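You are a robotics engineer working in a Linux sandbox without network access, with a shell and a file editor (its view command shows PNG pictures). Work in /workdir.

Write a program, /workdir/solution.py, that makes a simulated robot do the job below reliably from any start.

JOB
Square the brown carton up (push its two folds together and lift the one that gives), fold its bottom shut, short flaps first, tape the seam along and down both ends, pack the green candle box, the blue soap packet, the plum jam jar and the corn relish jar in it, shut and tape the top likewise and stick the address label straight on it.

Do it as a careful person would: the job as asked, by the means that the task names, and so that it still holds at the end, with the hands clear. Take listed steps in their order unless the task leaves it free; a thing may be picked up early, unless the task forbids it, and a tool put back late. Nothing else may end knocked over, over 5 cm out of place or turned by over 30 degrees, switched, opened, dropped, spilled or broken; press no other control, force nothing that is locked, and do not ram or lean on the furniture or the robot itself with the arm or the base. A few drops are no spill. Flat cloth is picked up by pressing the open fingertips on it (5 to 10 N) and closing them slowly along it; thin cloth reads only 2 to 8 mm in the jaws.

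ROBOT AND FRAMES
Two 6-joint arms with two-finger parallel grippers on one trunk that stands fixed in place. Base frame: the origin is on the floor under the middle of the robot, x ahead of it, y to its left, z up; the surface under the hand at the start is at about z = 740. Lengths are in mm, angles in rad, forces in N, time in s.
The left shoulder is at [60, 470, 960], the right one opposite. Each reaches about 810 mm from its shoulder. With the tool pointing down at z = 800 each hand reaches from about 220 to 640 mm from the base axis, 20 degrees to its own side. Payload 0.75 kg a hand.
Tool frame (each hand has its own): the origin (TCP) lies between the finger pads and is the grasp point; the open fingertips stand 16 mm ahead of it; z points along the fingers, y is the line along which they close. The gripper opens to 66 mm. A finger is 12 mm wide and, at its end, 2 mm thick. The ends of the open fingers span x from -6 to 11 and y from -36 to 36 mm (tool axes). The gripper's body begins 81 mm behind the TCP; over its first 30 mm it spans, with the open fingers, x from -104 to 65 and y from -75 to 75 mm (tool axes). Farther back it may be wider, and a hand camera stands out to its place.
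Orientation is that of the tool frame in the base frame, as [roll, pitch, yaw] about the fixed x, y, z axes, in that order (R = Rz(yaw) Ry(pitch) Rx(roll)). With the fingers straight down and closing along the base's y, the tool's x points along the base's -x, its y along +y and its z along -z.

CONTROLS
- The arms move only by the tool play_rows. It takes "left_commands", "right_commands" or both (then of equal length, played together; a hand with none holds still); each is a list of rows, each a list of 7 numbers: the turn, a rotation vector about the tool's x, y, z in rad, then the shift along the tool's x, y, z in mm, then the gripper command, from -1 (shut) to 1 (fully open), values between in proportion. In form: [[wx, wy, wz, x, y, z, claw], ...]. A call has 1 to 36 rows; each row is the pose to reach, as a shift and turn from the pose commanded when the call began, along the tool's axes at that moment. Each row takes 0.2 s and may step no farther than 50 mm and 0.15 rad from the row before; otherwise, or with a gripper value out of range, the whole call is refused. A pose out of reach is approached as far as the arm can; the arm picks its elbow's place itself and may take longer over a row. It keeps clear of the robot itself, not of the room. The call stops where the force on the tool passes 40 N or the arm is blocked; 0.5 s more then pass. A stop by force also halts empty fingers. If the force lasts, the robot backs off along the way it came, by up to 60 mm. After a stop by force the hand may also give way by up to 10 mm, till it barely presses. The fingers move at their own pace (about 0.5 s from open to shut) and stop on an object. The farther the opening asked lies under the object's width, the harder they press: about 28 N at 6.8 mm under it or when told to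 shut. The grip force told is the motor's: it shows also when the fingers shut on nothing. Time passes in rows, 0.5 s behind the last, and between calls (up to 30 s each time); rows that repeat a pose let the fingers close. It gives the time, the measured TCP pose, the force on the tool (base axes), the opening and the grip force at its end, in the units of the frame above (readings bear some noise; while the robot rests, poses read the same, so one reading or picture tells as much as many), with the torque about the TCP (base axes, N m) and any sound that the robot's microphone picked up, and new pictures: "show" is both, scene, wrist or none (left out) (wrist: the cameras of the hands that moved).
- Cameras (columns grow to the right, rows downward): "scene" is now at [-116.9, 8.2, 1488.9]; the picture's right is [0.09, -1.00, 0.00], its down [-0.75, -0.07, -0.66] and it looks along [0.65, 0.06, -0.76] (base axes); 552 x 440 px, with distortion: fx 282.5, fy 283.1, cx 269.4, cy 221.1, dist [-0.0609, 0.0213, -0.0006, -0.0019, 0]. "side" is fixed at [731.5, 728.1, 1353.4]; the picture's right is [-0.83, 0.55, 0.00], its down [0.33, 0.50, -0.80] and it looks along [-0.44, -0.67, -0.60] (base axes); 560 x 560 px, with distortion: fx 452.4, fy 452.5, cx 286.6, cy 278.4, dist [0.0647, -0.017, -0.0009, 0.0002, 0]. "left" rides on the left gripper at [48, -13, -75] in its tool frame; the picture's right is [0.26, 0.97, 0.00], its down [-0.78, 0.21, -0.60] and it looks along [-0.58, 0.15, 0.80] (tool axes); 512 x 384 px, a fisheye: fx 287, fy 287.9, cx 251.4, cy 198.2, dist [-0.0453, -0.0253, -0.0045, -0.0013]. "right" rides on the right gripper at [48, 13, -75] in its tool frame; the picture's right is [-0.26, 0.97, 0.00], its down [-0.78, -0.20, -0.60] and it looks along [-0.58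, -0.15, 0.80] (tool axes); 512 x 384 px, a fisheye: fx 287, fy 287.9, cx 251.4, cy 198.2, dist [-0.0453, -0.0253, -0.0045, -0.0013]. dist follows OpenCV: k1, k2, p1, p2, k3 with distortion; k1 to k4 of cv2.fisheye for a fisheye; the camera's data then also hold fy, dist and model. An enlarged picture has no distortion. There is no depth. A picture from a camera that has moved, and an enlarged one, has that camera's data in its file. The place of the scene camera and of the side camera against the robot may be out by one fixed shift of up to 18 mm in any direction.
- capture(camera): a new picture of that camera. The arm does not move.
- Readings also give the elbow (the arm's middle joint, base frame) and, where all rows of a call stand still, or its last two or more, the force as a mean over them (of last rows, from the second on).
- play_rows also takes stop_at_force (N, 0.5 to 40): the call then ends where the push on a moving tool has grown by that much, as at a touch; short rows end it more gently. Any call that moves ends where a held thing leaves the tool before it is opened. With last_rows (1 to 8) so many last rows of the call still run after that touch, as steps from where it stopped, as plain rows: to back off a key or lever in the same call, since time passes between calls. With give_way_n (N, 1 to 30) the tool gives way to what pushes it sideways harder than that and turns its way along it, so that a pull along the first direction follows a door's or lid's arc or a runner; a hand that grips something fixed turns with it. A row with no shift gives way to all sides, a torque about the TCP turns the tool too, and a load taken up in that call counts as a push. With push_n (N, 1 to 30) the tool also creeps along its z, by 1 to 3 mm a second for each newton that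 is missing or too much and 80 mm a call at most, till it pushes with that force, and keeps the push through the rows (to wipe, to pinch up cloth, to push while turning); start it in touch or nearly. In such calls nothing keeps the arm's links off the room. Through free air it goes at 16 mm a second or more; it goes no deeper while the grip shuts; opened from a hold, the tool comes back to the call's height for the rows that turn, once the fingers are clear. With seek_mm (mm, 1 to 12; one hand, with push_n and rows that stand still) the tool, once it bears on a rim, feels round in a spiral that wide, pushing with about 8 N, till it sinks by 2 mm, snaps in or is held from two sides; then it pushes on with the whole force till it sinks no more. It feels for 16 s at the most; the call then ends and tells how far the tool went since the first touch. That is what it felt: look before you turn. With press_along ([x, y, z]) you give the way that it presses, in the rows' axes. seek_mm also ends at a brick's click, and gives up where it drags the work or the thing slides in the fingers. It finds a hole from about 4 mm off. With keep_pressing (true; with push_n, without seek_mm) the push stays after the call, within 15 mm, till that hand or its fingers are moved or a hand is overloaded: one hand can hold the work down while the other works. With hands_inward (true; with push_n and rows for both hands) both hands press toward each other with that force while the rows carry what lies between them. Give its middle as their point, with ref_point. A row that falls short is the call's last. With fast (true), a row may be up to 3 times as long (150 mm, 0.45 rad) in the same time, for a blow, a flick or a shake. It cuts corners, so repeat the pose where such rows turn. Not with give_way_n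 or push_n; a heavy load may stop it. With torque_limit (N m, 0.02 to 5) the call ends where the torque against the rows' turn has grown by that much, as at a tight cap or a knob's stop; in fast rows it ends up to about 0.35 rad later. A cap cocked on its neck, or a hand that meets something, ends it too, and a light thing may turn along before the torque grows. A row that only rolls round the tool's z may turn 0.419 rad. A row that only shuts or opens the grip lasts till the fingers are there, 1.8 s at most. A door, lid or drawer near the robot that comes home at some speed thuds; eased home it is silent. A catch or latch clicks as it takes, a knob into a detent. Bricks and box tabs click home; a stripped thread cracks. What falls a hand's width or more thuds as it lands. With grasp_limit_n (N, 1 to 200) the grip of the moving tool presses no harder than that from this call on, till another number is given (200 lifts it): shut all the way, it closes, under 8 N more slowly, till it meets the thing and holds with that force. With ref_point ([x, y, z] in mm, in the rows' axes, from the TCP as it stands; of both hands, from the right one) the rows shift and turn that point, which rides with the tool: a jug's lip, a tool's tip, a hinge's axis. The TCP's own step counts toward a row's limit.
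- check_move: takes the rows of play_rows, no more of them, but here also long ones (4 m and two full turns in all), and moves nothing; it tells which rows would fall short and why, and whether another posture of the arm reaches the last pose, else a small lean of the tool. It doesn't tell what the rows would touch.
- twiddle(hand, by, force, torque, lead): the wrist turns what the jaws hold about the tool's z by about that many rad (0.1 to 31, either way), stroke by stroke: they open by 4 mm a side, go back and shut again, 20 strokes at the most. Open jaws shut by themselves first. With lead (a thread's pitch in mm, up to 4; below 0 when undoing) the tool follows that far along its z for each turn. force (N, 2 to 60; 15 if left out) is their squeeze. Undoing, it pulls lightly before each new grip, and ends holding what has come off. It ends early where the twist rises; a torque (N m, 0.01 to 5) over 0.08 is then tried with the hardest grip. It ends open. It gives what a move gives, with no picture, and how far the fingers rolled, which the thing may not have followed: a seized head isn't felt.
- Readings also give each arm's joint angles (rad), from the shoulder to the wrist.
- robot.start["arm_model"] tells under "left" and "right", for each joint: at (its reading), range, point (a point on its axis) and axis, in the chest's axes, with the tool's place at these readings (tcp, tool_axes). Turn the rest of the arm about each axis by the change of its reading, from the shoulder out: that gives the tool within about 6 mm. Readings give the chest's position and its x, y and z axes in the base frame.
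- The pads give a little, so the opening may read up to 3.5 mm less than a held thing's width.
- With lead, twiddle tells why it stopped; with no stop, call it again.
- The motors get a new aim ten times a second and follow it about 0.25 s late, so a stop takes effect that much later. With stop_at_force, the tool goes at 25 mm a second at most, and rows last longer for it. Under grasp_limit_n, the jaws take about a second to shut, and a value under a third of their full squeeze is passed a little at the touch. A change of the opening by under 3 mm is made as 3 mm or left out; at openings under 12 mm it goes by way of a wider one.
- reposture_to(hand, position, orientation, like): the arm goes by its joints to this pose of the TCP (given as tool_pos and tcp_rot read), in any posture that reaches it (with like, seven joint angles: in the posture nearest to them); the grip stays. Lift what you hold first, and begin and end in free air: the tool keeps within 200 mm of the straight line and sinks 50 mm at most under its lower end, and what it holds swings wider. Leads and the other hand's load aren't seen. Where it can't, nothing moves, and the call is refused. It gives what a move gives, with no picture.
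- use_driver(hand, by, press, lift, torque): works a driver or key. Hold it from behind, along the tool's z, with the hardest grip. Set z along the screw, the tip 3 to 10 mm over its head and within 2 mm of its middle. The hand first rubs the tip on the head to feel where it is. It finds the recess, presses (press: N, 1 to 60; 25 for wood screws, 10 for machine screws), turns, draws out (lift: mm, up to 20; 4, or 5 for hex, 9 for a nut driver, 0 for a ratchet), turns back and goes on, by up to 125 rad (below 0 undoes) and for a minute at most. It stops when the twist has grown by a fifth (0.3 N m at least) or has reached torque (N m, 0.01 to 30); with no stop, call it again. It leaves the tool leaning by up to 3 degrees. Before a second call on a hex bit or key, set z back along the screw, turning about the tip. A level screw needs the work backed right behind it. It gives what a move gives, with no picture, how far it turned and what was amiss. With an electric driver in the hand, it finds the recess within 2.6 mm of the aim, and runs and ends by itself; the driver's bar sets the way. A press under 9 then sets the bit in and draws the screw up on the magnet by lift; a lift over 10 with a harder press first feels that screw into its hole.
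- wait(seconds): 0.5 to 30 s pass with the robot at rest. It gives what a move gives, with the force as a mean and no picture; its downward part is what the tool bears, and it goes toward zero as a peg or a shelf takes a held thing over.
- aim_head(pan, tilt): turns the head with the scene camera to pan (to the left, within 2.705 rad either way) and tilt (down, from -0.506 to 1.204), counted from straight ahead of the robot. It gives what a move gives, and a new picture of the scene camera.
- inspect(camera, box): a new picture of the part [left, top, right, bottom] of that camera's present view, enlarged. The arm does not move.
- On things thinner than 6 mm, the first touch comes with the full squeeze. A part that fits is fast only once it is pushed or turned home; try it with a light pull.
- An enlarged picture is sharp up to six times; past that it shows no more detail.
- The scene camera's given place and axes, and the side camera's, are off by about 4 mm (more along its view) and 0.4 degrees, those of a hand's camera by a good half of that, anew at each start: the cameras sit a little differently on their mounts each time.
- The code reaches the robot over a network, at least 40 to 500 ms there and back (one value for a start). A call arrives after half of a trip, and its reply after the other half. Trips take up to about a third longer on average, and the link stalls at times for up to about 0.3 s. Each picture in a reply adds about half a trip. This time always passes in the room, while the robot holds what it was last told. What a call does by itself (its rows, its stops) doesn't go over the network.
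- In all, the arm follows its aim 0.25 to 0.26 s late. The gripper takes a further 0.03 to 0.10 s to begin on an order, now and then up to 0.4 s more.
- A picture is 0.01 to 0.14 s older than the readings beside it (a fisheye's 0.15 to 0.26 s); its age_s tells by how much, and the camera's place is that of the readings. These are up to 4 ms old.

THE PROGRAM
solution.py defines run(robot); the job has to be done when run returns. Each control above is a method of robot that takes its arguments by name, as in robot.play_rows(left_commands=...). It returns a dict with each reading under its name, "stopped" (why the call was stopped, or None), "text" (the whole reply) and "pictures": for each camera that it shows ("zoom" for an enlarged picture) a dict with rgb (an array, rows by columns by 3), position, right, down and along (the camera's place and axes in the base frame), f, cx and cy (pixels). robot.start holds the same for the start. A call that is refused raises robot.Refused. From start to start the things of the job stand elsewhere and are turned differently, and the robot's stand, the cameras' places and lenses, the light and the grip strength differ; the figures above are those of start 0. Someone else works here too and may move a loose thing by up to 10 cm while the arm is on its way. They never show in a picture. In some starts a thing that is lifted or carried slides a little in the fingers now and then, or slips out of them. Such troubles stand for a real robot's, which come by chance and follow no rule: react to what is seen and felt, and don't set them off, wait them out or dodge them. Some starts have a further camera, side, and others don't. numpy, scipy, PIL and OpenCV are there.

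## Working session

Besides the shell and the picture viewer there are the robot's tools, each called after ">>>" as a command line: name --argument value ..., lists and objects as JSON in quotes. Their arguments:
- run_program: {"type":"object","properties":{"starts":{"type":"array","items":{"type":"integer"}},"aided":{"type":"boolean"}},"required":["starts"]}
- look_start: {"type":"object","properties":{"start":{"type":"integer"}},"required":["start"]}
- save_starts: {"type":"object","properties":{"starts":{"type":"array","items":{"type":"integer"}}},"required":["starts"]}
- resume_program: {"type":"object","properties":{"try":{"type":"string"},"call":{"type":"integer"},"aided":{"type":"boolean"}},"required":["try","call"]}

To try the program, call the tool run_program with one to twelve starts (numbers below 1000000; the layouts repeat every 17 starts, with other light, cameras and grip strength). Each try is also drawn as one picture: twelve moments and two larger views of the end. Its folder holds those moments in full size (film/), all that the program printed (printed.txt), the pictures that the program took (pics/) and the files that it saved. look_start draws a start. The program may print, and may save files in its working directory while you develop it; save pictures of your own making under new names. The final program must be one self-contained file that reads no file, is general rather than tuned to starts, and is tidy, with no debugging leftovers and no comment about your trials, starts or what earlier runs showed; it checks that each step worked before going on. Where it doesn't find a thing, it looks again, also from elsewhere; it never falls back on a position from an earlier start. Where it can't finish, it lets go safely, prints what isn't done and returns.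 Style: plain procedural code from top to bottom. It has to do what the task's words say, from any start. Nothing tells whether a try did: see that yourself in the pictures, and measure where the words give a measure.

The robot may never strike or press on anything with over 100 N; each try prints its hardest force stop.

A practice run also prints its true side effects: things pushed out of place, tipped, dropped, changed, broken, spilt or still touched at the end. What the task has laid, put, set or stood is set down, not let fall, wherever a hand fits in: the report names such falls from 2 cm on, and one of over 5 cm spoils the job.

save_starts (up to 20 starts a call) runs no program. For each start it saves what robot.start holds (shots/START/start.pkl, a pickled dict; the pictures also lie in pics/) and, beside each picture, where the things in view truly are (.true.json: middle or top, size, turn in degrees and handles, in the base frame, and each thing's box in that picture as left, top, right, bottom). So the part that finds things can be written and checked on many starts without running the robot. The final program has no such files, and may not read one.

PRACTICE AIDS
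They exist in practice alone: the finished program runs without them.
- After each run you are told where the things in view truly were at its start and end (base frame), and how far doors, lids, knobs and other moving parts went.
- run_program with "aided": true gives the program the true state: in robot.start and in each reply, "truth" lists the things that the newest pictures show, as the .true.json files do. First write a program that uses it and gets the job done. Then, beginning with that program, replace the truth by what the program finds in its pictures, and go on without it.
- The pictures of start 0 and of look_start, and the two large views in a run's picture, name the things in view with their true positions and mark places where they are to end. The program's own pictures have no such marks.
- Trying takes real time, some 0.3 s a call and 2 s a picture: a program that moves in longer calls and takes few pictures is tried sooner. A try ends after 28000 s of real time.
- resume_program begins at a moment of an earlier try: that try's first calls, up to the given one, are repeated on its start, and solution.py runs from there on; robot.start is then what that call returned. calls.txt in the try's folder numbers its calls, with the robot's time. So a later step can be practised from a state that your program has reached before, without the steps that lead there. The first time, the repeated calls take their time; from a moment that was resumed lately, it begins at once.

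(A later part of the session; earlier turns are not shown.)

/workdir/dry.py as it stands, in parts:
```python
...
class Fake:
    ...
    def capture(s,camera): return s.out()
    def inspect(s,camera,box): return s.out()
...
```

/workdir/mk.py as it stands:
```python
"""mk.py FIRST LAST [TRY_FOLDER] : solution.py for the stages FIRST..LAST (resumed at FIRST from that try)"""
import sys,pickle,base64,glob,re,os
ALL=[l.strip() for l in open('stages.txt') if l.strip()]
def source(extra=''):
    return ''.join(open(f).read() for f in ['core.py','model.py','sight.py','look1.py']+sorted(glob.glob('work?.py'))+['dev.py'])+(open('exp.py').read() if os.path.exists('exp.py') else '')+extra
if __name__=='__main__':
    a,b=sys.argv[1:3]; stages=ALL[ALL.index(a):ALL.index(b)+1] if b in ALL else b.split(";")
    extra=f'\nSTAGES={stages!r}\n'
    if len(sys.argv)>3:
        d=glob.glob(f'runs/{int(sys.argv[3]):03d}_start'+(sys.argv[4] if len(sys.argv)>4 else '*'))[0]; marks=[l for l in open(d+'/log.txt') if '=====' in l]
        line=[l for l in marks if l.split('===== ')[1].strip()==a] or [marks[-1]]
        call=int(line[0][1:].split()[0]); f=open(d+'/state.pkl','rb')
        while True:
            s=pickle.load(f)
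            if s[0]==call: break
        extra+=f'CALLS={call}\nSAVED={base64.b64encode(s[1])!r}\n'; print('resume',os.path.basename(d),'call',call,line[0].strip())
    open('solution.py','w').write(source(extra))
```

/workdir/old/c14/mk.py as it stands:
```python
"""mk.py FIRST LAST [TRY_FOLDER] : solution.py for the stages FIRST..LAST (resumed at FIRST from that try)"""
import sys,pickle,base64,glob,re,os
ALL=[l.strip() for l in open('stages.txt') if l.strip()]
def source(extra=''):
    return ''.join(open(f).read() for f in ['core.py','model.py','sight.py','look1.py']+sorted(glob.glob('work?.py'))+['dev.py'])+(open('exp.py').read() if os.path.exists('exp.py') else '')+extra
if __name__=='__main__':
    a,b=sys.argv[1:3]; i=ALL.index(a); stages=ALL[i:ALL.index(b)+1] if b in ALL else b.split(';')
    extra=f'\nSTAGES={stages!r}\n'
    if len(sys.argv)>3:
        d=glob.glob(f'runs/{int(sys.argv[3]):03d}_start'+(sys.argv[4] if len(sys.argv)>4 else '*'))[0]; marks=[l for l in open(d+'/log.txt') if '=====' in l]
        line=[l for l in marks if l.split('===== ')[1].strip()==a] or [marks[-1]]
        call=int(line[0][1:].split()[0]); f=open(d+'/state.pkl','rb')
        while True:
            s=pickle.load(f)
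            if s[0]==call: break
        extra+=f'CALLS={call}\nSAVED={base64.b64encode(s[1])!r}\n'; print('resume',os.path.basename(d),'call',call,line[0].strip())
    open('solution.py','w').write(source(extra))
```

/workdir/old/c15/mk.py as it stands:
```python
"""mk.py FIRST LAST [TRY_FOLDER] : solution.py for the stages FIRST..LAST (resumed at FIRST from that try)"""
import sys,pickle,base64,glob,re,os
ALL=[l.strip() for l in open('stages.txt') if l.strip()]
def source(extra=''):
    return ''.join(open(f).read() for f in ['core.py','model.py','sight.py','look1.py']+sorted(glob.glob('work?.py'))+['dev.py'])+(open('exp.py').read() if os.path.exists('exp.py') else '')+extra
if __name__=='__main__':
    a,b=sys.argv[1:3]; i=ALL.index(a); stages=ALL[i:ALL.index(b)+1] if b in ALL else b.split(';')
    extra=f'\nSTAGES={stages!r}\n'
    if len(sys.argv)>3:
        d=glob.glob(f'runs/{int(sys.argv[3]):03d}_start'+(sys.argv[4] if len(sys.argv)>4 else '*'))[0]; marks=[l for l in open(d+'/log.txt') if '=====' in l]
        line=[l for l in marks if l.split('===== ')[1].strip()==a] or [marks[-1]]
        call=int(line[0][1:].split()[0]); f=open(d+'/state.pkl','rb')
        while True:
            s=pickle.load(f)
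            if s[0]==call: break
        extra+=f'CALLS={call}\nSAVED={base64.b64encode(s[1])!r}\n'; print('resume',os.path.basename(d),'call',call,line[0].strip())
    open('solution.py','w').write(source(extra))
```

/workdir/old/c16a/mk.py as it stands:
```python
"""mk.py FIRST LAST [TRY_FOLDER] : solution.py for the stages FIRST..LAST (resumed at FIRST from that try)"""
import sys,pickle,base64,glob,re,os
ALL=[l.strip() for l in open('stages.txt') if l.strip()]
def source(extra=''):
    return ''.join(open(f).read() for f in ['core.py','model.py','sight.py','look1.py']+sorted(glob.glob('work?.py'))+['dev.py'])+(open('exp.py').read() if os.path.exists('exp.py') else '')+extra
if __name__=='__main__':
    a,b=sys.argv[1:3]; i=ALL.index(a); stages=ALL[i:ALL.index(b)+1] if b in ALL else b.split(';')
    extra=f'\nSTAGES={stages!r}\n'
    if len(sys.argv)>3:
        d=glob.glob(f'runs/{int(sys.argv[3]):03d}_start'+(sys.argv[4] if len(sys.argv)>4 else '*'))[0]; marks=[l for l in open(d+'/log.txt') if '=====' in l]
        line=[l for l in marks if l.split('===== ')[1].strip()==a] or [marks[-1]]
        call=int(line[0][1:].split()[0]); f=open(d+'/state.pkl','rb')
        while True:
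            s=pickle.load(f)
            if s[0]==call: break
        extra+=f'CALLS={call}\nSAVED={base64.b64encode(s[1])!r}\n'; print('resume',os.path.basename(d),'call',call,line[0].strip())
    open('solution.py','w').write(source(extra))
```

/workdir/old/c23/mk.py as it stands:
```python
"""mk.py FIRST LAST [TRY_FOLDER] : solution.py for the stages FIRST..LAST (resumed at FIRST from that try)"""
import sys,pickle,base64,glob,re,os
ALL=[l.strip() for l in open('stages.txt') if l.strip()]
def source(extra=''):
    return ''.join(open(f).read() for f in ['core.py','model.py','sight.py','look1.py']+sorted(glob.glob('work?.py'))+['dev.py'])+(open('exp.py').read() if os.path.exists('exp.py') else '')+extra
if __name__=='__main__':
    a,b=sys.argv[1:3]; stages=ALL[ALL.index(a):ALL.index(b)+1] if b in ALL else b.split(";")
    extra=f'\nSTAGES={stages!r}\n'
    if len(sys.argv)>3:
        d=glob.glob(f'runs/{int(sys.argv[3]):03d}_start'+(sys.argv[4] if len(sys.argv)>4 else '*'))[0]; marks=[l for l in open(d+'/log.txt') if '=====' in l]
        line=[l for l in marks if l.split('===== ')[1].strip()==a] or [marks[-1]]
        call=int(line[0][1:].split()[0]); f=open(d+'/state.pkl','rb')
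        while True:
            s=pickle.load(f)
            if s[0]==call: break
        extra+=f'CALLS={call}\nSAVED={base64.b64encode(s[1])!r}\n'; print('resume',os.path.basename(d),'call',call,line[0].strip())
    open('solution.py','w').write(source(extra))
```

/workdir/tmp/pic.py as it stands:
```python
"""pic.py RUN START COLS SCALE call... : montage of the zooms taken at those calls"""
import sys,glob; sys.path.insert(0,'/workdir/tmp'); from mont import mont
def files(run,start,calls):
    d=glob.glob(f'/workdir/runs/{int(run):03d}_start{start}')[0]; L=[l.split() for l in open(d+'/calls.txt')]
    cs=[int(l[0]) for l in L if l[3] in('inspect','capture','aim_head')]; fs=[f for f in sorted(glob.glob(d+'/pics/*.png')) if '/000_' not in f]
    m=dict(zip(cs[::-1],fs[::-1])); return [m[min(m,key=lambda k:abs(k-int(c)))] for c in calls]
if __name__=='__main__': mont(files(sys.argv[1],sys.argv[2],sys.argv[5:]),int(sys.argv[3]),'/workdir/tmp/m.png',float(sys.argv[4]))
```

```bash
cd /workdir && cat dev.py model.py
```

```text
# ================= development harness (never in the final program) =================
import pickle, base64, traceback
np.set_printoptions(precision=1, suppress=True, linewidth=200)
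DRY = globals().get('DRY', False)
def wrap(degrees, period=360):
    return (degrees + period / 2) % period - period / 2


def log(*a):
    if DRY:
        if 'option' in str(a[0]): print(*a)
    else:
        with open('log.txt', 'a') as f: print(f"[{LINK.get('calls',0)} {LINK['reply']['time']}]", *a, file=f)
def save_state():
    if DRY: return
    with open('state.pkl', 'ab') as f: pickle.dump((LINK['calls'], pickle.dumps((ARM, {**WORLD, 'casts': CASTS}, ERRORS))), f)
class Counting:
    def __init__(s, robot): s._r = robot
    def __getattr__(s, n):
        f = getattr(s._r, n)
        if n in ('start', 'Refused'): return f
        def call(**kw):
            r = f(**kw); LINK['calls'] += 1
            if r.get('pictures'): LINK['last_truth'] = r.get('truth', [])
            x = [l[:170] for l in r['text'].split('\n') if l.startswith(('stopped', 'heard')) or any(w in l for w in ('leant', 'out of reach', 'short', 'block', 'hot', 'overload'))]
            if x: log('!!', x)
            if n == 'play_rows' and not DRY:
                with open('forces.pkl', 'ab') as g: pickle.dump((LINK['calls'], {h: (ARM[h]['command'], r[h + '_joint angles'], r[h + '_tool_pos'], r[h + '_tcp_rot'], r[h + '_contact_force'], r[h + '_wrist_torque']) for h in HANDS}), g)
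            if r.get('pictures') and not DRY:
                with open('truth.pkl', 'ab') as g: pickle.dump((LINK['calls'], LINK.get('stage'), r.get('truth', []), {h: (joints(h), gap(h), reading(h)) for h in HANDS}, {**WORLD.get('box', {}), 'errors': dict(ERRORS), 'hold': WORLD.get('hold'), 'things': dict(WORLD.get('things', {}))}), g)
            return r
        return call
def note(tag):
    if DRY: return
    log(tag, *[f"{h[0]}: e={pose(h)[0]-aim(h)[0]} F={np.array(LINK['reply'][h+'_contact_force']).round()} gap={gap(h):.0f}/{LINK['reply'][h+'_finger_force']:.0f}N" for h in HANDS])
_choose = choose
def choose(hand, options, skip=('carton', 'arm'), held=False):
    i, q = _choose(hand, options, skip, held); keys = options[i]; Q = trace(hand, keys, q)
    c = clearances(hand, Q, max(k[2] for k in keys), skip); c = {n: round(v.min()) for n, v in c.items() if v.min() < (5 if DRY else 15) and (n != 'table' or (LINK['stage'] == 'turn_over' and v.min() < -3)) and (n!='stand' or v.min()<-12)}
    m = min(map(joint_margin, Q)); b = np.abs(Q[:, 4]).min()
    e = Q[:,2].min()-CRANK
    if DRY and not globals().get('VERBOSE'):
        w = {**{n.split()[-2 if ' ' in n else 0]: v for n, v in c.items() if v < 0}, **({'m': round(m, 2)} if m < 0.08 else {}), **({'q4': round(b, 2)} if b < 0.12 else {}), **({'el': round(e, 2)} if e < 0.25 else {})}
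        LINK.setdefault('warn', {})[LINK['stage'] + ':' + hand[0] + (str(len(WORLD['blocks'])) + '+' * (ARM[hand]['load'] is not None) if 'pack' in LINK['stage'] else '')] = ','.join(f'{k}={v}' for k, v in w.items())
    else: log(f"   {LINK.get('stage')} {hand} option {i}/{len(options)} margin {m:.2f} q4 {b:.2f} elbow {e:.2f}", c)
    return i, q
def true_carton():
    T = {t['name']: t for t in LINK.get('last_truth', [])}
    if 'brown carton' not in T: return None
    t = T['brown carton']; state = WORLD['box']['state']
    s = ' '.join(''.join(w[0] for w in n.split()[2:]) + f"={v['now']:.0f}" for n, v in sorted(T.items()) if n.startswith('brown carton') and 'flap' in n and abs(v['now']) > 1.5 and (state != 'upright' or 'top' in n or abs(v['now'] - 90) > 3))
    ws = [abs(k - T['brown carton ' + w + ' wall']['now']) for w, k in (('left', 0), ('right', 0), ('back', 180)) if 'brown carton ' + w + ' wall' in T]
    wall = ws[0] if ws else WORLD['box']['wall']; u = -heading(t['yaw']); c = np.array(t['centre'])
    if state == 'upright': u, wall = -u, 180 - wall
    m = c - 85 * cosd(wall) * u if t['tilt'] < 45 else c - 86.7 * (u * cosd(wall) + np.cross(Z, u) * sind(wall))
    return m, u, wall, (f"tilt={t['tilt']} z={t['foot_top_z'][0]:.0f} " if t['tilt'] not in (0, 90) or round(t['foot_top_z'][0]) not in (740, 741, 742, 825, 826) else '') + s
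def saw_carton(x, match):
    t = true_carton()
    log(f"look {x[:2].round()} yaw {x[3]:.0f} wall {x[4]:.0f} m {match:.2f}", *(['err', np.r_[x[:2] - t[0][:2], wrap(x[3] - yaw_of(t[1])), x[4] - t[2]].round(), t[3]] if t else []))
def saw_thing(name, x, match):
    t = {t['name']: t for t in LINK.get('last_truth', [])}.get(name)
    log(f"   saw {name.split()[-2:][0]} {x.round()} m {match:.2f}", *(['err', np.r_[x[:2] - t['centre'][:2], 0 if 'jar' in name else wrap(x[2] - t['yaw'], 180)].round()] if t else []))
def saw_held(x, match, held):
    t = {t['name']: t for t in LINK.get('last_truth', [])}.get('red tape gun'); p, R = pose('left'); P = lambda v: p + R @ (x[:3] + held @ (v - GRIP)); M = np.array([*box_axes(), Z])
    if t: ec, eh = M @ (P(np.zeros(3)) - t['centre']), M @ (P(np.array([-93.3, -17.2, 0])) - t['handles'][0])
    log(f'   held {x.round()} m {match:.2f} roller', where(P(ROLLER)).round(), *(['err c', ec.round(), 'h', eh.round()] if t else []))
def side_zoom(P, half):
    pic = WORLD.get('side')
    if pic is None: return zoom(P, half)
    c = project(pic, P); w = half * pic['f'] / np.linalg.norm(P - pic['position'])
    try: LINK['robot'].inspect(camera='side', box=[int(max(0, c[0] - w)), int(max(0, c[1] - w)), int(min(559, c[0] + w)), int(min(559, c[1] + w))])
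    except LINK['robot'].Refused: LINK['calls'] += 0
def peek(side=False):
    if DRY: return
    (side_zoom if side else zoom)(WORLD['blocks']['carton'][0], 290); t = true_carton()
    if t: log(f'   true {t[0][:2].round()} yaw {yaw_of(t[1]):.0f} wall {t[2]:.0f}', t[3])
def run(robot):
    LINK['calls'] = globals().get('CALLS', 0); connect(Counting(robot)); WORLD.update(blocks={}, things={}, held=None, label=None, taped=None, doubts=[])
    if not DRY and 'side' in robot.start.get('pictures', {}): WORLD['side'] = {k: v for k, v in develop(robot.start, 'side').items() if k in ('position', 'f', 'middle', 'axes')}
    if 'SAVED' in globals():
        a, w, e = pickle.loads(base64.b64decode(SAVED)); ARM.update(a); WORLD.update(w); ERRORS.update(e); CASTS.update(w.get('casts', {}))
    for stage in STAGES:
        LINK['stage'] = stage
        if not DRY: log('=====', stage); save_state()
        try: eval(stage) if '(' in stage else attempt(*eval(stage.rstrip('2') + ','))
        except Trouble as e:
            print('TROUBLE in', stage, e, [f.name+':'+str(f.lineno) for f in traceback.extract_tb(e.__traceback__)[2:]]); log('TROUBLE', e); return finish()
    if not DRY: log('===== end'); save_state(); print('done', LINK['reply']['time']); finish()
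def log_trouble(e):
    t = ' '.join(f.name + ':' + str(f.lineno) for f in traceback.extract_tb(e.__traceback__)[1:]); log('TROUBLE', repr(e) if type(e) is not Trouble else e, t)
    if DRY: print(t)
def _staged(name):
    f = globals()[name]
    def g(*a):
        LINK['stage'] = name
        if not DRY: log('=====', name + '()' + ' ' * (WORLD['box']['state'] == 'upright' and name not in ('shut_top', 'turn_over')) + '#' * (WORLD['box']['state'] == 'upright' and name not in ('shut_top', 'turn_over'))); save_state()
        return f(*a)
    globals()[name] = g
for _n in 'free_carton square_up stand_up fold_long_flaps shut_top bring_gun take_gun tape_near_end tape_along tape_far_end put_gun_back turn_over'.split(): _staged(_n)
def finish():
    if not DRY and 'carton' in WORLD['blocks']: log('END'); peek(); peek(True)
def check(hand, keys):
    Q = trace(hand, [aim(hand), *keys], ARM[hand]['q'])
    if Q is None: return
    c = clearances(hand, Q, 22, ('carton',)); c = {n: round(v.min()) for n, v in c.items() if v.min() < 10 and (n != 'stand' or v.min() < -12)}
    m = min(map(joint_margin, Q)); b = np.abs(Q[:, 4]).min()
    if min([0,*[v + 12 * (n in ('stand', 'arm')) - 10 * (n == 'leaflet') for n, v in c.items()]]) < -6 or m < 0.1 or b < 0.15 or Q[:,2].min()-CRANK < 0.35: log(f"   {LINK.get('stage')} option: check {where(keys[-1][0]+keys[-1][1]@WORLD['hold'][0]).round()} margin {m:.2f} q4 {b:.2f} elbow {Q[:,2].min()-CRANK:.2f}", c)
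def see_roller(P=None):
    if not DRY: (zoom if P is not None and where(P)[0] < 0 else side_zoom)(pose('left')[0] + pose('left')[1] @ WORLD['hold'][0] if P is None else P, 130)
DRY_WIDTH = {'take_gun': 22}
def see_goods():
    if DRY: return
    for t in LINK['robot'].capture(camera='left').get('truth', []):
        if t['name'] in GOODS and t['name'] not in WORLD['blocks']: log('   in', t['name'], where(np.array(t['centre'])).round(), round(wrap(t['yaw'] - yaw_of(WORLD['box']['u']), 180)), t['tilt'])
FAULTS = set()
def fault(tag):
    if tag in FAULTS: FAULTS.remove(tag); raise Trouble('made-up fault ' + tag)
def see_label(tag):
    if DRY: return
    note(tag); (side_zoom if tag in ('end', 'up 40', 'up 10') else zoom)(pose('right')[0] if tag != 'end' else at(0, 0, 0), 130); t = {t['name']: t for t in LINK['last_truth']}.get('address label')
    if t: log('   label', where(np.array(t['centre'])).round(), round(t['yaw'] - yaw_of(WORLD['box']['u'])), t['tilt'], t['foot_top_z'])


# --------------------------------------------------------------- the carton
# Carton axes: u runs along the long walls (away from the right arm), n across them
# (toward the left arm). A point (a, b, c) is counted from the middle of the upper opening.

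LONG, SHORT, HIGH, FLAP, CARD = 240.0, 170.0, 101.0, 85.0, 3.5
RIM = {'standing': TABLE + FLAP + HIGH + 1, 'upright': TABLE + HIGH + 2}
GOODS = {'green candle box': (100, 40, 40), 'blue soap packet': (70, 45, 30),
         'plum jam jar': (52, 52, 67), 'corn relish jar': (52, 52, 67)}


def box_axes():
    u = WORLD['box']['u']
    return u, np.cross(Z, u)


def set_box(**changes):
    """Note how the carton is: its state, its middle on the table, u and the walls' angle."""
    box = WORLD.setdefault('box', {})
    box.update(changes)
    box['middle'] = np.r_[box['middle'][:2], TABLE]
    u, n = box_axes()
    length = LONG + SHORT * abs(cosd(box['wall'])) + 2 * CARD
    width = SHORT * sind(box['wall']) + 2 * CARD
    if box['state'] == 'lying':
        size = np.array([length, HIGH + 2 * FLAP, width])
    else:
        folds = np.array(box['folds'])
        size = np.array([length, width - 2 * FLAP * min(0, *sind(folds)),
                         RIM[box['state']] - TABLE + FLAP * max(0, *cosd(folds))])
    WORLD['blocks']['carton'] = block(box['middle'] + Z * size[2] / 2, size, np.c_[u, n, Z])


def at(a, b, c):
    u, n = box_axes()
    return WORLD['box']['middle'] + a * u + b * n + (RIM[WORLD['box']['state']] - TABLE + c) * Z


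def where(point):
    return np.array([*box_axes(), Z]) @ (point - at(0, 0, 0))


def on_long_flap(side, a, r, fold):
    """A point on a long flap's outer face, r from its crease; side=1 is the left arm's side."""
    return at(a, side * (SHORT / 2 + 1 - r * sind(fold) + 2 * cosd(fold)),
              r * cosd(fold) + 2 * sind(fold))


def on_short_flap(end, b, r, fold):
    """A point on a short flap's outer face, r from its crease; end=1 is the far end."""
    return at(end * (LONG / 2 - r * sind(fold) + 2 * cosd(fold)), b,
              r * cosd(fold) + 2 * sind(fold) - 4)


def slanting(azimuth, lean, flip):
    """Fingers down, their tips leaning the way that is turned from u toward n by azimuth."""
    return leaning(turn(Z, azimuth) @ WORLD['box']['u'], lean, flip)
```

```bash
cd /workdir && python3 mk.py survey turn_for_taping2 && cat tmp/lg.sh && cat runs/120_start156/printed.txt | cut -c1-150; sed -n 255,300p runs/120_start156/calls.txt | tr '\n' ';'
```

```text
#!/bin/bash
# lg.sh RUN START [FROM_STAGE] [WIDTH]
f=$(ls -d /workdir/runs/$(printf %03d $1)_start$2*|head -1)/log.txt
sed -n "/===== ${3:-survey}/,\$p" $f | grep -v option | sed 's/np.float64//g; s/array//g; s/  */ /g; s/\[ /[/g; s/ [a-z][a-z]f=-\?0\b//g; s/z=\[740.0, 74[34].0\]//' | cut -c1-${4:-170}
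seal: stopped in row 5 (left hand): the arm was blocked; the commanded pose is now the measured one
seal: stopped in row 5 (left hand): the arm was blocked; the commanded pose is now the measured one
seal: the long flaps are not held shut
seal: the long flaps are not held shut
seal: the long flaps are not held shut
seal: the long flaps are not held shut
Not done: shutting and taping the bottom, turning the carton over, packing the green candle box, packing the blue soap packet, packing the plum jam ja
255 551.6 s play_rows;256 552.6 s play_rows;257 553.6 s play_rows;258 554.6 s play_rows;259 555.7 s play_rows;260 556.7 s play_rows;261 557.7 s play_rows;262 559.7 s play_rows;263 560.0 s inspect;264 565.9 s play_rows;265 571.1 s play_rows;266 572.4 s wait;267 572.7 s capture;268 573.9 s play_rows;269 574.9 s play_rows;270 576.5 s play_rows;271 578.0 s play_rows;272 582.8 s play_rows;273 587.6 s play_rows;274 589.6 s play_rows;275 595.0 s play_rows;276 596.5 s play_rows;277 597.5 s play_rows;278 598.5 s play_rows;279 598.8 s inspect;280 600.2 s play_rows;281 601.2 s play_rows;282 601.5 s inspect;283 602.9 s play_rows;284 603.9 s play_rows;285 604.9 s play_rows;286 605.9 s play_rows;287 606.9 s play_rows;288 607.9 s play_rows;289 610.0 s play_rows;290 611.6 s play_rows;291 612.6 s play_rows;292 613.6 s play_rows;293 614.6 s play_rows;294 615.6 s play_rows;295 616.6 s play_rows;296 618.4 s play_rows;297 625.1 s play_rows;298 628.0 s play_rows;299 629.0 s play_rows;300 629.4 s inspect;
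```

>>> run_program --starts '[156,157,164]' --aided true

```text
start 156: the program ran to its end; ended at 720 s after 353 calls; force stops 0; side effects: none; picture: runs/121_start156/film.png
truly, at the start (base frame, mm): brown carton middle [415.0, 5.0, 742.0], turned -90.0 degrees; green candle box middle [415.0, 325.0, 760.0], turned 98.0 degrees; brown carton inside top [370.0, 5.0, 828.0], turned -90.0 degrees; blue soap packet middle [410.0, 198.0, 755.0], turned -4.0 degrees; plum jam jar middle [311.0, 368.0, 773.0], turned 159.0 degrees; corn relish jar middle [305.0, 205.0, 773.0], turned -90.0 degrees; address label middle [495.0, -400.0, 815.0], turned -90.0 degrees; brown carton front bottom flap middle [321.0, 5.0, 742.0], turned to 0.0 degrees (shut 90.0, open 0.0); brown carton left bottom flap middle [325.0, 40.0, 749.0], turned to 0.0 degrees (shut 90.0, open 0.0); brown carton back bottom flap middle [321.0, -165.0, 752.0], turned to 0.0 degrees (shut 90.0, open 0.0); brown carton left wall middle [415.0, 40.0, 749.0], turned to 2.0 degrees (shut 90.0, open 0.0); brown carton back wall middle [415.0, -165.0, 752.0], turned to 178.0 degrees (shut 90.0, open 0.0); brown carton front top flap middle [509.0, 5.0, 742.0], turned to 0.0 degrees (shut 90.0, open 0.0); brown carton left top flap middle [505.0, 40.0, 749.0], turned to 0.0 degrees (shut 90.0, open 0.0); brown carton back top flap middle [509.0, -165.0, 752.0], turned to 0.0 degrees (shut 90.0, open 0.0); red tape gun middle [550.0, 306.0, 769.0], turned -82.0 degrees
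truly, at the end (base frame, mm): brown carton middle [300.0, 79.0, 792.0], turned 45.0 degrees; green candle box middle [415.0, 325.0, 760.0], turned 98.0 degrees; brown carton inside top [361.0, 18.0, 748.0], turned 45.0 degrees; blue soap packet middle [384.0, 452.0, 755.0], turned -4.0 degrees; plum jam jar middle [311.0, 368.0, 773.0], turned 159.0 degrees; corn relish jar middle [320.0, 278.0, 773.0], turned -91.0 degrees; address label middle [495.0, -400.0, 815.0], turned -90.0 degrees; brown carton back top flap middle [424.0, -41.0, 886.0], turned to 1.3 degrees (shut 90.0, open 0.0); brown carton front top flap middle [300.0, 79.0, 886.0], turned to 0.3 degrees (shut 90.0, open 0.0); brown carton back wall middle [425.0, -42.0, 792.0], turned to 91.3 degrees (shut 90.0, open 0.0); brown carton right top flap middle [449.0, 105.0, 882.0], turned to -0.3 degrees (shut 90.0, open 0.0); brown carton left top flap middle [276.0, -67.0, 882.0], turned to 1.0 degrees (shut 90.0, open 0.0); brown carton left wall middle [276.0, -67.0, 792.0], turned to 88.7 degrees (shut 90.0, open 0.0); brown carton back bottom flap middle [394.0, -11.0, 742.0], turned to 90.2 degrees (shut 90.0, open 0.0); brown carton right wall middle [449.0, 105.0, 792.0], turned to 88.7 degrees (shut 90.0, open 0.0); brown carton left bottom flap middle [306.0, -36.0, 746.0], turned to 90.7 degrees (shut 90.0, open 0.0)
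truly, parts that move: brown carton front bottom flap turns from 90 (shut) to 0 (open) degrees: 0 at the start, -0.3 to 90.6 on the way, 90.3 at the end; brown carton left bottom flap turns from 90 (shut) to 0 (open) degrees: 0 at the start, 0 to 172 on the way, 90.7 at the end; brown carton back bottom flap turns from 90 (shut) to 0 (open) degrees: 0 at the start, -14.2 to 90.4 on the way, 90.2 at the end; brown carton left wall turns from 90 (shut) to 0 (open) degrees: 2 at the start, 2 to 135 on the way, 88.7 at the end; brown carton back wall turns from 90 (shut) to 0 (open) degrees: 178 at the start, 45 to 178 on the way, 91.3 at the end; brown carton front top flap turns from 90 (shut) to 0 (open) degrees: 0 at the start, -1.7 to 1.7 on the way, 0.3 at the end; brown carton left top flap turns from 90 (shut) to 0 (open) degrees: 0 at the start, 0 to 1.3 on the way, 1 at the end; brown carton back top flap turns from 90 (shut) to 0 (open) degrees: 0 at the start, -0.6 to 2 on the way, 1.3 at the end
done 718.0

start 157: the program ran to its end; ended at 688 s after 340 calls; force stops 0; side effects: none; picture: runs/121_start157/film.png
truly, at the start (base frame, mm): brown carton middle [339.0, 39.0, 742.0], turned -77.0 degrees; green candle box middle [309.0, 364.0, 760.0], turned -99.0 degrees; brown carton inside top [296.0, 29.0, 828.0], turned -77.0 degrees; blue soap packet middle [314.0, 245.0, 755.0], turned 4.0 degrees; plum jam jar middle [228.0, 348.0, 773.0], turned 45.0 degrees; corn relish jar middle [223.0, 235.0, 773.0], turned -61.0 degrees; address label middle [408.0, -361.0, 815.0], turned -88.0 degrees; red tape gun middle [451.0, 422.0, 769.0], turned -97.0 degrees; brown carton left bottom flap middle [244.0, 53.0, 749.0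], turned to 0.0 degrees (shut 90.0, open 0.0); brown carton front bottom flap middle [248.0, 17.0, 742.0], turned to 0.0 degrees (shut 90.0, open 0.0); brown carton left wall middle [331.0, 73.0, 749.0], turned to 2.0 degrees (shut 90.0, open 0.0); brown carton back bottom flap middle [286.0, -148.0, 752.0], turned to 0.0 degrees (shut 90.0, open 0.0); brown carton back wall middle [378.0, -127.0, 752.0], turned to 178.0 degrees (shut 90.0, open 0.0); brown carton left top flap middle [419.0, 93.0, 749.0], turned to 0.0 degrees (shut 90.0, open 0.0); brown carton front top flap middle [431.0, 60.0, 742.0], turned to 0.0 degrees (shut 90.0, open 0.0); brown carton right bottom flap middle [298.0, -181.0, 745.0], turned to -0.0 degrees (shut 90.0, open 0.0)
truly, at the end (base frame, mm): brown carton middle [314.0, 83.0, 792.0], turned 45.0 degrees; green candle box middle [309.0, 364.0, 760.0], turned -99.0 degrees; brown carton inside top [375.0, 21.0, 748.0], turned 45.0 degrees; blue soap packet middle [245.0, 481.0, 755.0], turned 4.0 degrees; plum jam jar middle [228.0, 348.0, 773.0], turned 45.0 degrees; corn relish jar middle [223.0, 235.0, 773.0], turned -61.0 degrees; address label middle [408.0, -361.0, 815.0], turned -88.0 degrees; brown carton back top flap middle [435.0, -40.0, 886.0], turned to 1.2 degrees (shut 90.0, open 0.0); brown carton front top flap middle [313.0, 83.0, 886.0], turned to -0.6 degrees (shut 90.0, open 0.0); brown carton back wall middle [436.0, -41.0, 792.0], turned to 89.8 degrees (shut 90.0, open 0.0); brown carton left top flap middle [289.0, -65.0, 882.0], turned to 0.7 degrees (shut 90.0, open 0.0); brown carton right top flap middle [461.0, 108.0, 882.0], turned to -0.3 degrees (shut 90.0, open 0.0); brown carton back bottom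 flap middle [405.0, -10.0, 742.0], turned to 90.3 degrees (shut 90.0, open 0.0); brown carton left wall middle [289.0, -65.0, 792.0], turned to 90.2 degrees (shut 90.0, open 0.0); brown carton left bottom flap middle [319.0, -35.0, 748.0], turned to 93.1 degrees (shut 90.0, open 0.0); brown carton right bottom flap middle [430.0, 77.0, 748.0], turned to 93.7 degrees (shut 90.0, open 0.0)
truly, parts that move: brown carton left bottom flap turns from 90 (shut) to 0 (open) degrees: 0 at the start, 0 to 171.2 on the way, 93.1 at the end; brown carton front bottom flap turns from 90 (shut) to 0 (open) degrees: 0 at the start, -1 to 90.7 on the way, 90.5 at the end; brown carton left wall turns from 90 (shut) to 0 (open) degrees: 2 at the start, 2 to 135 on the way, 90.2 at the end; brown carton back bottom flap turns from 90 (shut) to 0 (open) degrees: 0 at the start, -13.6 to 90.4 on the way, 90.3 at the end; brown carton back wall turns from 90 (shut) to 0 (open) degrees: 178 at the start, 45 to 178 on the way, 89.8 at the end; brown carton left top flap turns from 90 (shut) to 0 (open) degrees: 0 at the start, 0 to 0.8 on the way, 0.7 at the end; brown carton front top flap turns from 90 (shut) to 0 (open) degrees: 0 at the start, -1.4 to 1.3 on the way, -0.6 at the end; brown carton right bottom flap turns from 90 (shut) to 0 (open) degrees: -0 at the start, -0 to 172 on the way, 93.7 at the end
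done 687.0

start 164: the program ran to its end; ended at 708 s after 336 calls; force stops 0; side effects: none; picture: runs/121_start164/film.png
truly, at the start (base frame, mm): brown carton middle [322.0, 52.0, 742.0], turned -80.0 degrees; green candle box middle [359.0, 437.0, 760.0], turned -92.0 degrees; brown carton inside top [278.0, 45.0, 828.0], turned -80.0 degrees; blue soap packet middle [363.0, 340.0, 755.0], turned -1.0 degrees; plum jam jar middle [282.0, 440.0, 773.0], turned -179.0 degrees; corn relish jar middle [273.0, 312.0, 773.0], turned -25.0 degrees; address label middle [407.0, -308.0, 815.0], turned -123.0 degrees; brown carton left wall middle [316.0, 87.0, 749.0], turned to 2.0 degrees (shut 90.0, open 0.0); brown carton front top flap middle [414.0, 68.0, 742.0], turned to 0.0 degrees (shut 90.0, open 0.0); brown carton left top flap middle [405.0, 102.0, 749.0], turned to 0.0 degrees (shut 90.0, open 0.0); brown carton back wall middle [351.0, -115.0, 752.0], turned to 178.0 degrees (shut 90.0, open 0.0); brown carton back top flap middle [443.0, -99.0, 752.0], turned to 0.0 degrees (shut 90.0, open 0.0); brown carton front bottom flap middle [229.0, 37.0, 742.0], turned to 0.0 degrees (shut 90.0, open 0.0); brown carton left bottom flap middle [227.0, 72.0, 749.0], turned to 0.0 degrees (shut 90.0, open 0.0); brown carton right wall middle [356.0, -150.0, 745.0], turned to 2.0 degrees (shut 90.0, open 0.0); brown carton back bottom flap middle [258.0, -131.0, 752.0], turned to 0.0 degrees (shut 90.0, open 0.0)
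truly, at the end (base frame, mm): brown carton middle [307.0, 86.0, 792.0], turned 45.0 degrees; green candle box middle [359.0, 437.0, 760.0], turned -92.0 degrees; brown carton inside top [368.0, 25.0, 748.0], turned 45.0 degrees; blue soap packet middle [363.0, 340.0, 755.0], turned -1.0 degrees; plum jam jar middle [282.0, 440.0, 773.0], turned -179.0 degrees; corn relish jar middle [273.0, 312.0, 773.0], turned -25.0 degrees; address label middle [407.0, -308.0, 815.0], turned -123.0 degrees; brown carton front top flap middle [306.0, 86.0, 886.0], turned to -0.6 degrees (shut 90.0, open 0.0); brown carton back top flap middle [432.0, -34.0, 886.0], turned to 0.3 degrees (shut 90.0, open 0.0); brown carton back wall middle [432.0, -35.0, 792.0], turned to 90.9 degrees (shut 90.0, open 0.0); brown carton right top flap middle [455.0, 112.0, 882.0], turned to -0.4 degrees (shut 90.0, open 0.0); brown carton left top flap middle [284.0, -60.0, 882.0], turned to 1.0 degrees (shut 90.0, open 0.0); brown carton left wall middle [283.0, -61.0, 792.0], turned to 89.1 degrees (shut 90.0, open 0.0); brown carton back bottom flap middle [401.0, -4.0, 742.0], turned to 90.1 degrees (shut 90.0, open 0.0); brown carton left bottom flap middle [313.0, -30.0, 749.0], turned to 94.8 degrees (shut 90.0, open 0.0); label feeder middle [429.0, -322.0, 777.0], turned -123.0 degrees
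truly, parts that move: brown carton left wall turns from 90 (shut) to 0 (open) degrees: 2 at the start, 2 to 135 on the way, 89.1 at the end; brown carton front top flap turns from 90 (shut) to 0 (open) degrees: 0 at the start, -1.5 to 1.3 on the way, -0.6 at the end; brown carton left top flap turns from 90 (shut) to 0 (open) degrees: 0 at the start, 0 to 1.2 on the way, 1 at the end; brown carton back wall turns from 90 (shut) to 0 (open) degrees: 178 at the start, 45 to 178 on the way, 90.9 at the end; brown carton back top flap turns from 90 (shut) to 0 (open) degrees: 0 at the start, -0.7 to 1.4 on the way, 0.3 at the end; brown carton front bottom flap turns from 90 (shut) to 0 (open) degrees: 0 at the start, -1.1 to 90.7 on the way, 90.5 at the end; brown carton left bottom flap turns from 90 (shut) to 0 (open) degrees: 0 at the start, 0 to 172 on the way, 94.8 at the end; brown carton right wall turns from 90 (shut) to 0 (open) degrees: 2 at the start, 2 to 135 on the way, 89.1 at the end
done 705.5
```

```bash
cd /workdir && sed -n 175,255p runs/120_start156/calls.txt | sed 's/ s / /; s/play_rows/p/' | tr '\n' ';'; echo; bash tmp/lg.sh 121 156 seal | head -30
```

```text
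175 373.9 p;176 374.1 inspect;177 375.4 p;178 377.0 p;179 378.8 p;180 380.0 p;181 381.8 p;182 383.1 p;183 383.4 inspect;184 390.6 p;185 395.3 p;186 395.6 inspect;187 396.8 p;188 397.8 p;189 398.8 p;190 404.2 p;191 407.4 p;192 408.4 p;193 409.4 p;194 411.6 p;195 411.9 inspect;196 419.3 p;197 426.3 p;198 427.6 wait;199 427.8 capture;200 429.0 p;201 430.0 p;202 431.6 p;203 433.2 p;204 438.0 p;205 442.8 p;206 444.8 p;207 450.4 p;208 451.8 p;209 452.9 p;210 453.9 p;211 454.9 p;212 455.1 inspect;213 456.5 p;214 457.5 p;215 457.8 inspect;216 459.2 p;217 460.2 p;218 462.4 p;219 464.0 p;220 465.1 p;221 466.1 p;222 467.0 p;223 468.1 p;224 469.1 p;225 470.8 p;226 477.6 p;227 480.4 p;228 481.4 p;229 482.5 p;230 483.5 p;231 483.8 inspect;232 486.0 p;233 491.2 p;234 496.4 p;235 498.0 p;236 499.6 p;237 501.2 p;238 502.9 p;239 504.3 p;240 505.9 p;241 513.7 p;242 519.7 p;243 525.5 p;244 525.8 inspect;245 526.5 inspect;246 527.0 inspect;247 531.3 p;248 538.5 p;249 538.8 inspect;250 540.0 p;251 541.0 p;252 542.0 p;253 543.0 p;254 548.4 p;255 551.6 p;
[187 381.6] ===== seal
[187 381.6] ===== fold_long_flaps()
[190 396.1] look [365. 10.] yaw 39 wall 89 m 0.91 err [-0. -1. 0. 1.] lbf=92 rbf=94
[193 404.0] folded l: e=[0. -0.4 11.6] F=[-0. 2. 7.] gap=0/26N r: e=[8.9 -5.3 8.5] F=[4. -2. 12.] gap=0/25N
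[194 404.0] true [369. 11.] yaw 39 wall 89 bbf=90 fbf=88 ftf=2 lbf=92 rbf=94
[197 409.6] holding l: e=[0.1 -0.7 9.2] F=[-0. 1. 5.] gap=0/26N r: e=[6.1 -2.6 14. ] F=[8. 3. 8.] gap=66/0N
[199 411.6] look [363. 14.] yaw 38 wall 89 m 0.92 err [-1. 0. -0. 0.] bbf=89 fbf=90 lbf=92 rbf=94
[199 411.6] marks [13319. 12577. 10659.]
[199 411.6] ===== bring_gun()
[199 411.6] ===== take_gun()
[203 426.0] saw tape [553. 303. -81.] m 0.91 err [3. -3. 1.]
[212 445.3] gun up l: e=[2.7 -3.7 -15. ] F=[0. -1. -8.] gap=22/33N r: e=[4. -1.1 13.6] F=[6. 4. 8.] gap=66/0N
[213 450.9] roller [-153. 23. 14.] lag [5, 1, 17] F [-3, -5, 4] 21.7 
[218 455.3] held [4. -3. 1. -2. 3. -0.] m 0.74 roller [-161. 12. -10.] err c [-0. 0. -6.] h [2. -1. -6.]
[221 458.0] held [6. -3. 1. -2. 2. 1.] m 0.79 roller [-152. 3. -12.] err c [-1. -0. -7.] h [-0. -1. -8.]
[221 458.0] ===== tape_near_end()
[224 462.9] roller [-142. 6. -47.] lag [0, 0, 1] F [3, 6, 6] 21.7 
[225 462.9] !! ['heard: rip']
[225 464.4] roller [-133. 8. -45.] lag [11, -4, 0] F [8, 5, 7] 21.8 heard: rip
[226 464.4] !! ['heard: rip, rip']
[226 467.5] roller [-115. 8. -10.] lag [9, -2, 1] F [5, -1, 9] 23.1 heard: rip, rip
[227 470.7] roller [-117. 6. 24.] lag [2, -2, 0] F [4, 7, 5] 21.7 
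[227 470.7] ===== tape_along()
[228 470.7] look [361. 10.] yaw 38 wall 89 m 0.80 err [0. -1. -0. 1.] bbf=90 fbf=90 lbf=92 rbf=94
[232 474.2] held [6. -1. -0. -2. 1. -1.] m 0.81 roller [-117. 3. 25.] err c [-1. 1. -6.] h [0. -1. -7.]
[234 475.9] held [7. -1. -0. -3. 1. -1.] m 0.78 roller [-112. 9. 26.] err c [-0. 2. -6.] h [1. -1. -7.]
[235 477.6] roller [-110. 8. 22.] lag [-1, 1, 0] F [0, 0, 2] 21.7 
[236 478.6] roller [-110. 10. 16.] lag [-1, 0, 2] F [1, 0, 1] 21.7 
[237 479.6] roller [-110. 9. 13.] lag [-1, 1, 1] F [1, 1, 1] 21.7 
[238 480.6] roller [-109. 8. 9.] lag [-3, 1, 1] F [1, 2, 1] 21.7 
```

```bash
cd /workdir && python3 tmp/pic.py 120 156 4 0.6 195 212 215 231 244 263 279 282 && cat > solution.py <<'EOF'
import numpy as np
def run(robot):
    print(robot.start['text'][:1200])
    r = robot.inspect(camera='scene', box=[200, 140, 380, 290])
    for t in r.get('truth', []):
        if t['name'] in ('red tape gun', 'brown carton'): print(t)
    robot.capture(camera='left')
EOF
```

```text
(no output)
```

>>> resume_program --try "120_start156" --call 224 --aided true

```text
start 156: the program ran to its end; ended at 470 s after 2 calls; force stops 0; side effects: farm carton back bottom is still touched; farm carton front bottom is still touched; farm tape gun is still touched; picture: runs/122_start156/film.png
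truly, at the start (base frame, mm): brown carton middle [415.0, 5.0, 742.0], turned -90.0 degrees; green candle box middle [415.0, 325.0, 760.0], turned 98.0 degrees; brown carton inside top [370.0, 5.0, 828.0], turned -90.0 degrees; blue soap packet middle [410.0, 198.0, 755.0], turned -4.0 degrees; plum jam jar middle [311.0, 368.0, 773.0], turned 159.0 degrees; corn relish jar middle [305.0, 205.0, 773.0], turned -90.0 degrees; address label middle [495.0, -400.0, 815.0], turned -90.0 degrees; brown carton front bottom flap middle [321.0, 5.0, 742.0], turned to 0.0 degrees (shut 90.0, open 0.0); brown carton left bottom flap middle [325.0, 40.0, 749.0], turned to 0.0 degrees (shut 90.0, open 0.0); brown carton back bottom flap middle [321.0, -165.0, 752.0], turned to 0.0 degrees (shut 90.0, open 0.0); brown carton left wall middle [415.0, 40.0, 749.0], turned to 2.0 degrees (shut 90.0, open 0.0); brown carton back wall middle [415.0, -165.0, 752.0], turned to 178.0 degrees (shut 90.0, open 0.0); brown carton front top flap middle [509.0, 5.0, 742.0], turned to 0.0 degrees (shut 90.0, open 0.0); brown carton left top flap middle [505.0, 40.0, 749.0], turned to 0.0 degrees (shut 90.0, open 0.0); brown carton back top flap middle [509.0, -165.0, 752.0], turned to 0.0 degrees (shut 90.0, open 0.0); red tape gun middle [550.0, 306.0, 769.0], turned -82.0 degrees
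truly, at the end (base frame, mm): brown carton middle [322.0, 74.0, 876.0], turned -147.0 degrees; green candle box middle [415.0, 325.0, 760.0], turned 98.0 degrees; brown carton inside top [369.0, 1.0, 921.0], turned -147.0 degrees; blue soap packet middle [383.0, 452.0, 755.0], turned -4.0 degrees; plum jam jar middle [311.0, 368.0, 773.0], turned 159.0 degrees; corn relish jar middle [320.0, 278.0, 773.0], turned -91.0 degrees; address label middle [495.0, -400.0, 815.0], turned -90.0 degrees; brown carton left bottom flap middle [434.0, 44.0, 921.0], turned to 93.1 degrees (shut 90.0, open 0.0); brown carton back bottom flap middle [392.0, -36.0, 927.0], turned to 90.4 degrees (shut 90.0, open 0.0); brown carton front bottom flap middle [345.0, 38.0, 927.0], turned to 90.5 degrees (shut 90.0, open 0.0); red tape gun middle [215.0, -93.0, 1032.0], turned -137.0 degrees; brown carton left wall middle [471.0, 67.0, 876.0], turned to 89.5 degrees (shut 90.0, open 0.0); brown carton back wall middle [415.0, -72.0, 876.0], turned to 90.5 degrees (shut 90.0, open 0.0); brown carton right bottom flap middle [303.0, -42.0, 921.0], turned to 93.3 degrees (shut 90.0, open 0.0); brown carton left top flap middle [470.0, 67.0, 787.0], turned to 1.0 degrees (shut 90.0, open 0.0); brown carton right wall middle [267.0, -66.0, 876.0], turned to 89.5 degrees (shut 90.0, open 0.0)
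truly, parts that move: brown carton front bottom flap turns from 90 (shut) to 0 (open) degrees: 0 at the start, -0.9 to 90.5 on the way, 90.5 at the end; brown carton left bottom flap turns from 90 (shut) to 0 (open) degrees: 0 at the start, 0 to 172 on the way, 93.1 at the end; brown carton back bottom flap turns from 90 (shut) to 0 (open) degrees: 0 at the start, -13.4 to 90.4 on the way, 90.4 at the end; brown carton left wall turns from 90 (shut) to 0 (open) degrees: 2 at the start, 2 to 135 on the way, 89.5 at the end; brown carton back wall turns from 90 (shut) to 0 (open) degrees: 178 at the start, 45 to 178 on the way, 90.5 at the end; brown carton front top flap turns from 90 (shut) to 0 (open) degrees: 0 at the start, -1.4 to 3.5 on the way, -0.4 at the end; brown carton left top flap turns from 90 (shut) to 0 (open) degrees: 0 at the start, 0 to 1.2 on the way, 1 at the end; brown carton back top flap turns from 90 (shut) to 0 (open) degrees: 0 at the start, 0 to 2.6 on the way, 1.5 at the end
time: 469.1
left_tool_pos: [243.7, -80.1, 1084.1]
left_tcp_rot: [0.789, 1.272, -0.141]
left_contact_force: [-5.4, -7.3, -6.1]
left_wrist_torque: [-0.63, 1.41, -0.11]
left_finger_gap: 26.8
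left_finger_force: 33.0
left_joint angles: [1.393, 0.342, 0.0, 1.869, 0.539, -0.946, -0.651]
left_elbow: [88.0, 315.9, 1223.0]
right_tool_pos: [411.3, 21.4, 939.9]
right_tcp_rot: [3.119, -0.757, 1.32]
right_contact_force: [7.8, 5.9, 18.5]
right_wrist_torque: [0.37, 0.03, -0.16]
right_finger_gap: 65.8
right_finger_force: 0.0
right_joint angles: [0.855, 0.504, 0.0, 1.438, 0.569, 0.562, 2.299]
right_elbow: [189.2, -321.1, 1194.0]
left joints allow a turn about the tool's z of: [2.269, -3.665]
chest position: [-0.2, -0.1, 959.9]
chest axes: [[1.0, 0.0, 0.0002], [0.0, 1.0, 0.0], [-0.0002, 0.0, 1.0]]
head pan, tilt: [-0.002, 0.902]
{'name': 'brown carton', 'centre': [322.0, 74.0, 876.0], 'size': [240.0, 101.0, 4.0], 'yaw': -147.0, 'tilt': 90, 'foot_top_z': [826.0, 927.0]}
{'name': 'red tape gun', 'centre': [215.0, -93.0, 1032.0], 'size': [307.0, 125.0, 58.0], 'yaw': -137.0, 'tilt': 90, 'foot_top_z': [875.0, 1188.0], 'handles': [[232.0, -81.0, 1124.0]]}
```

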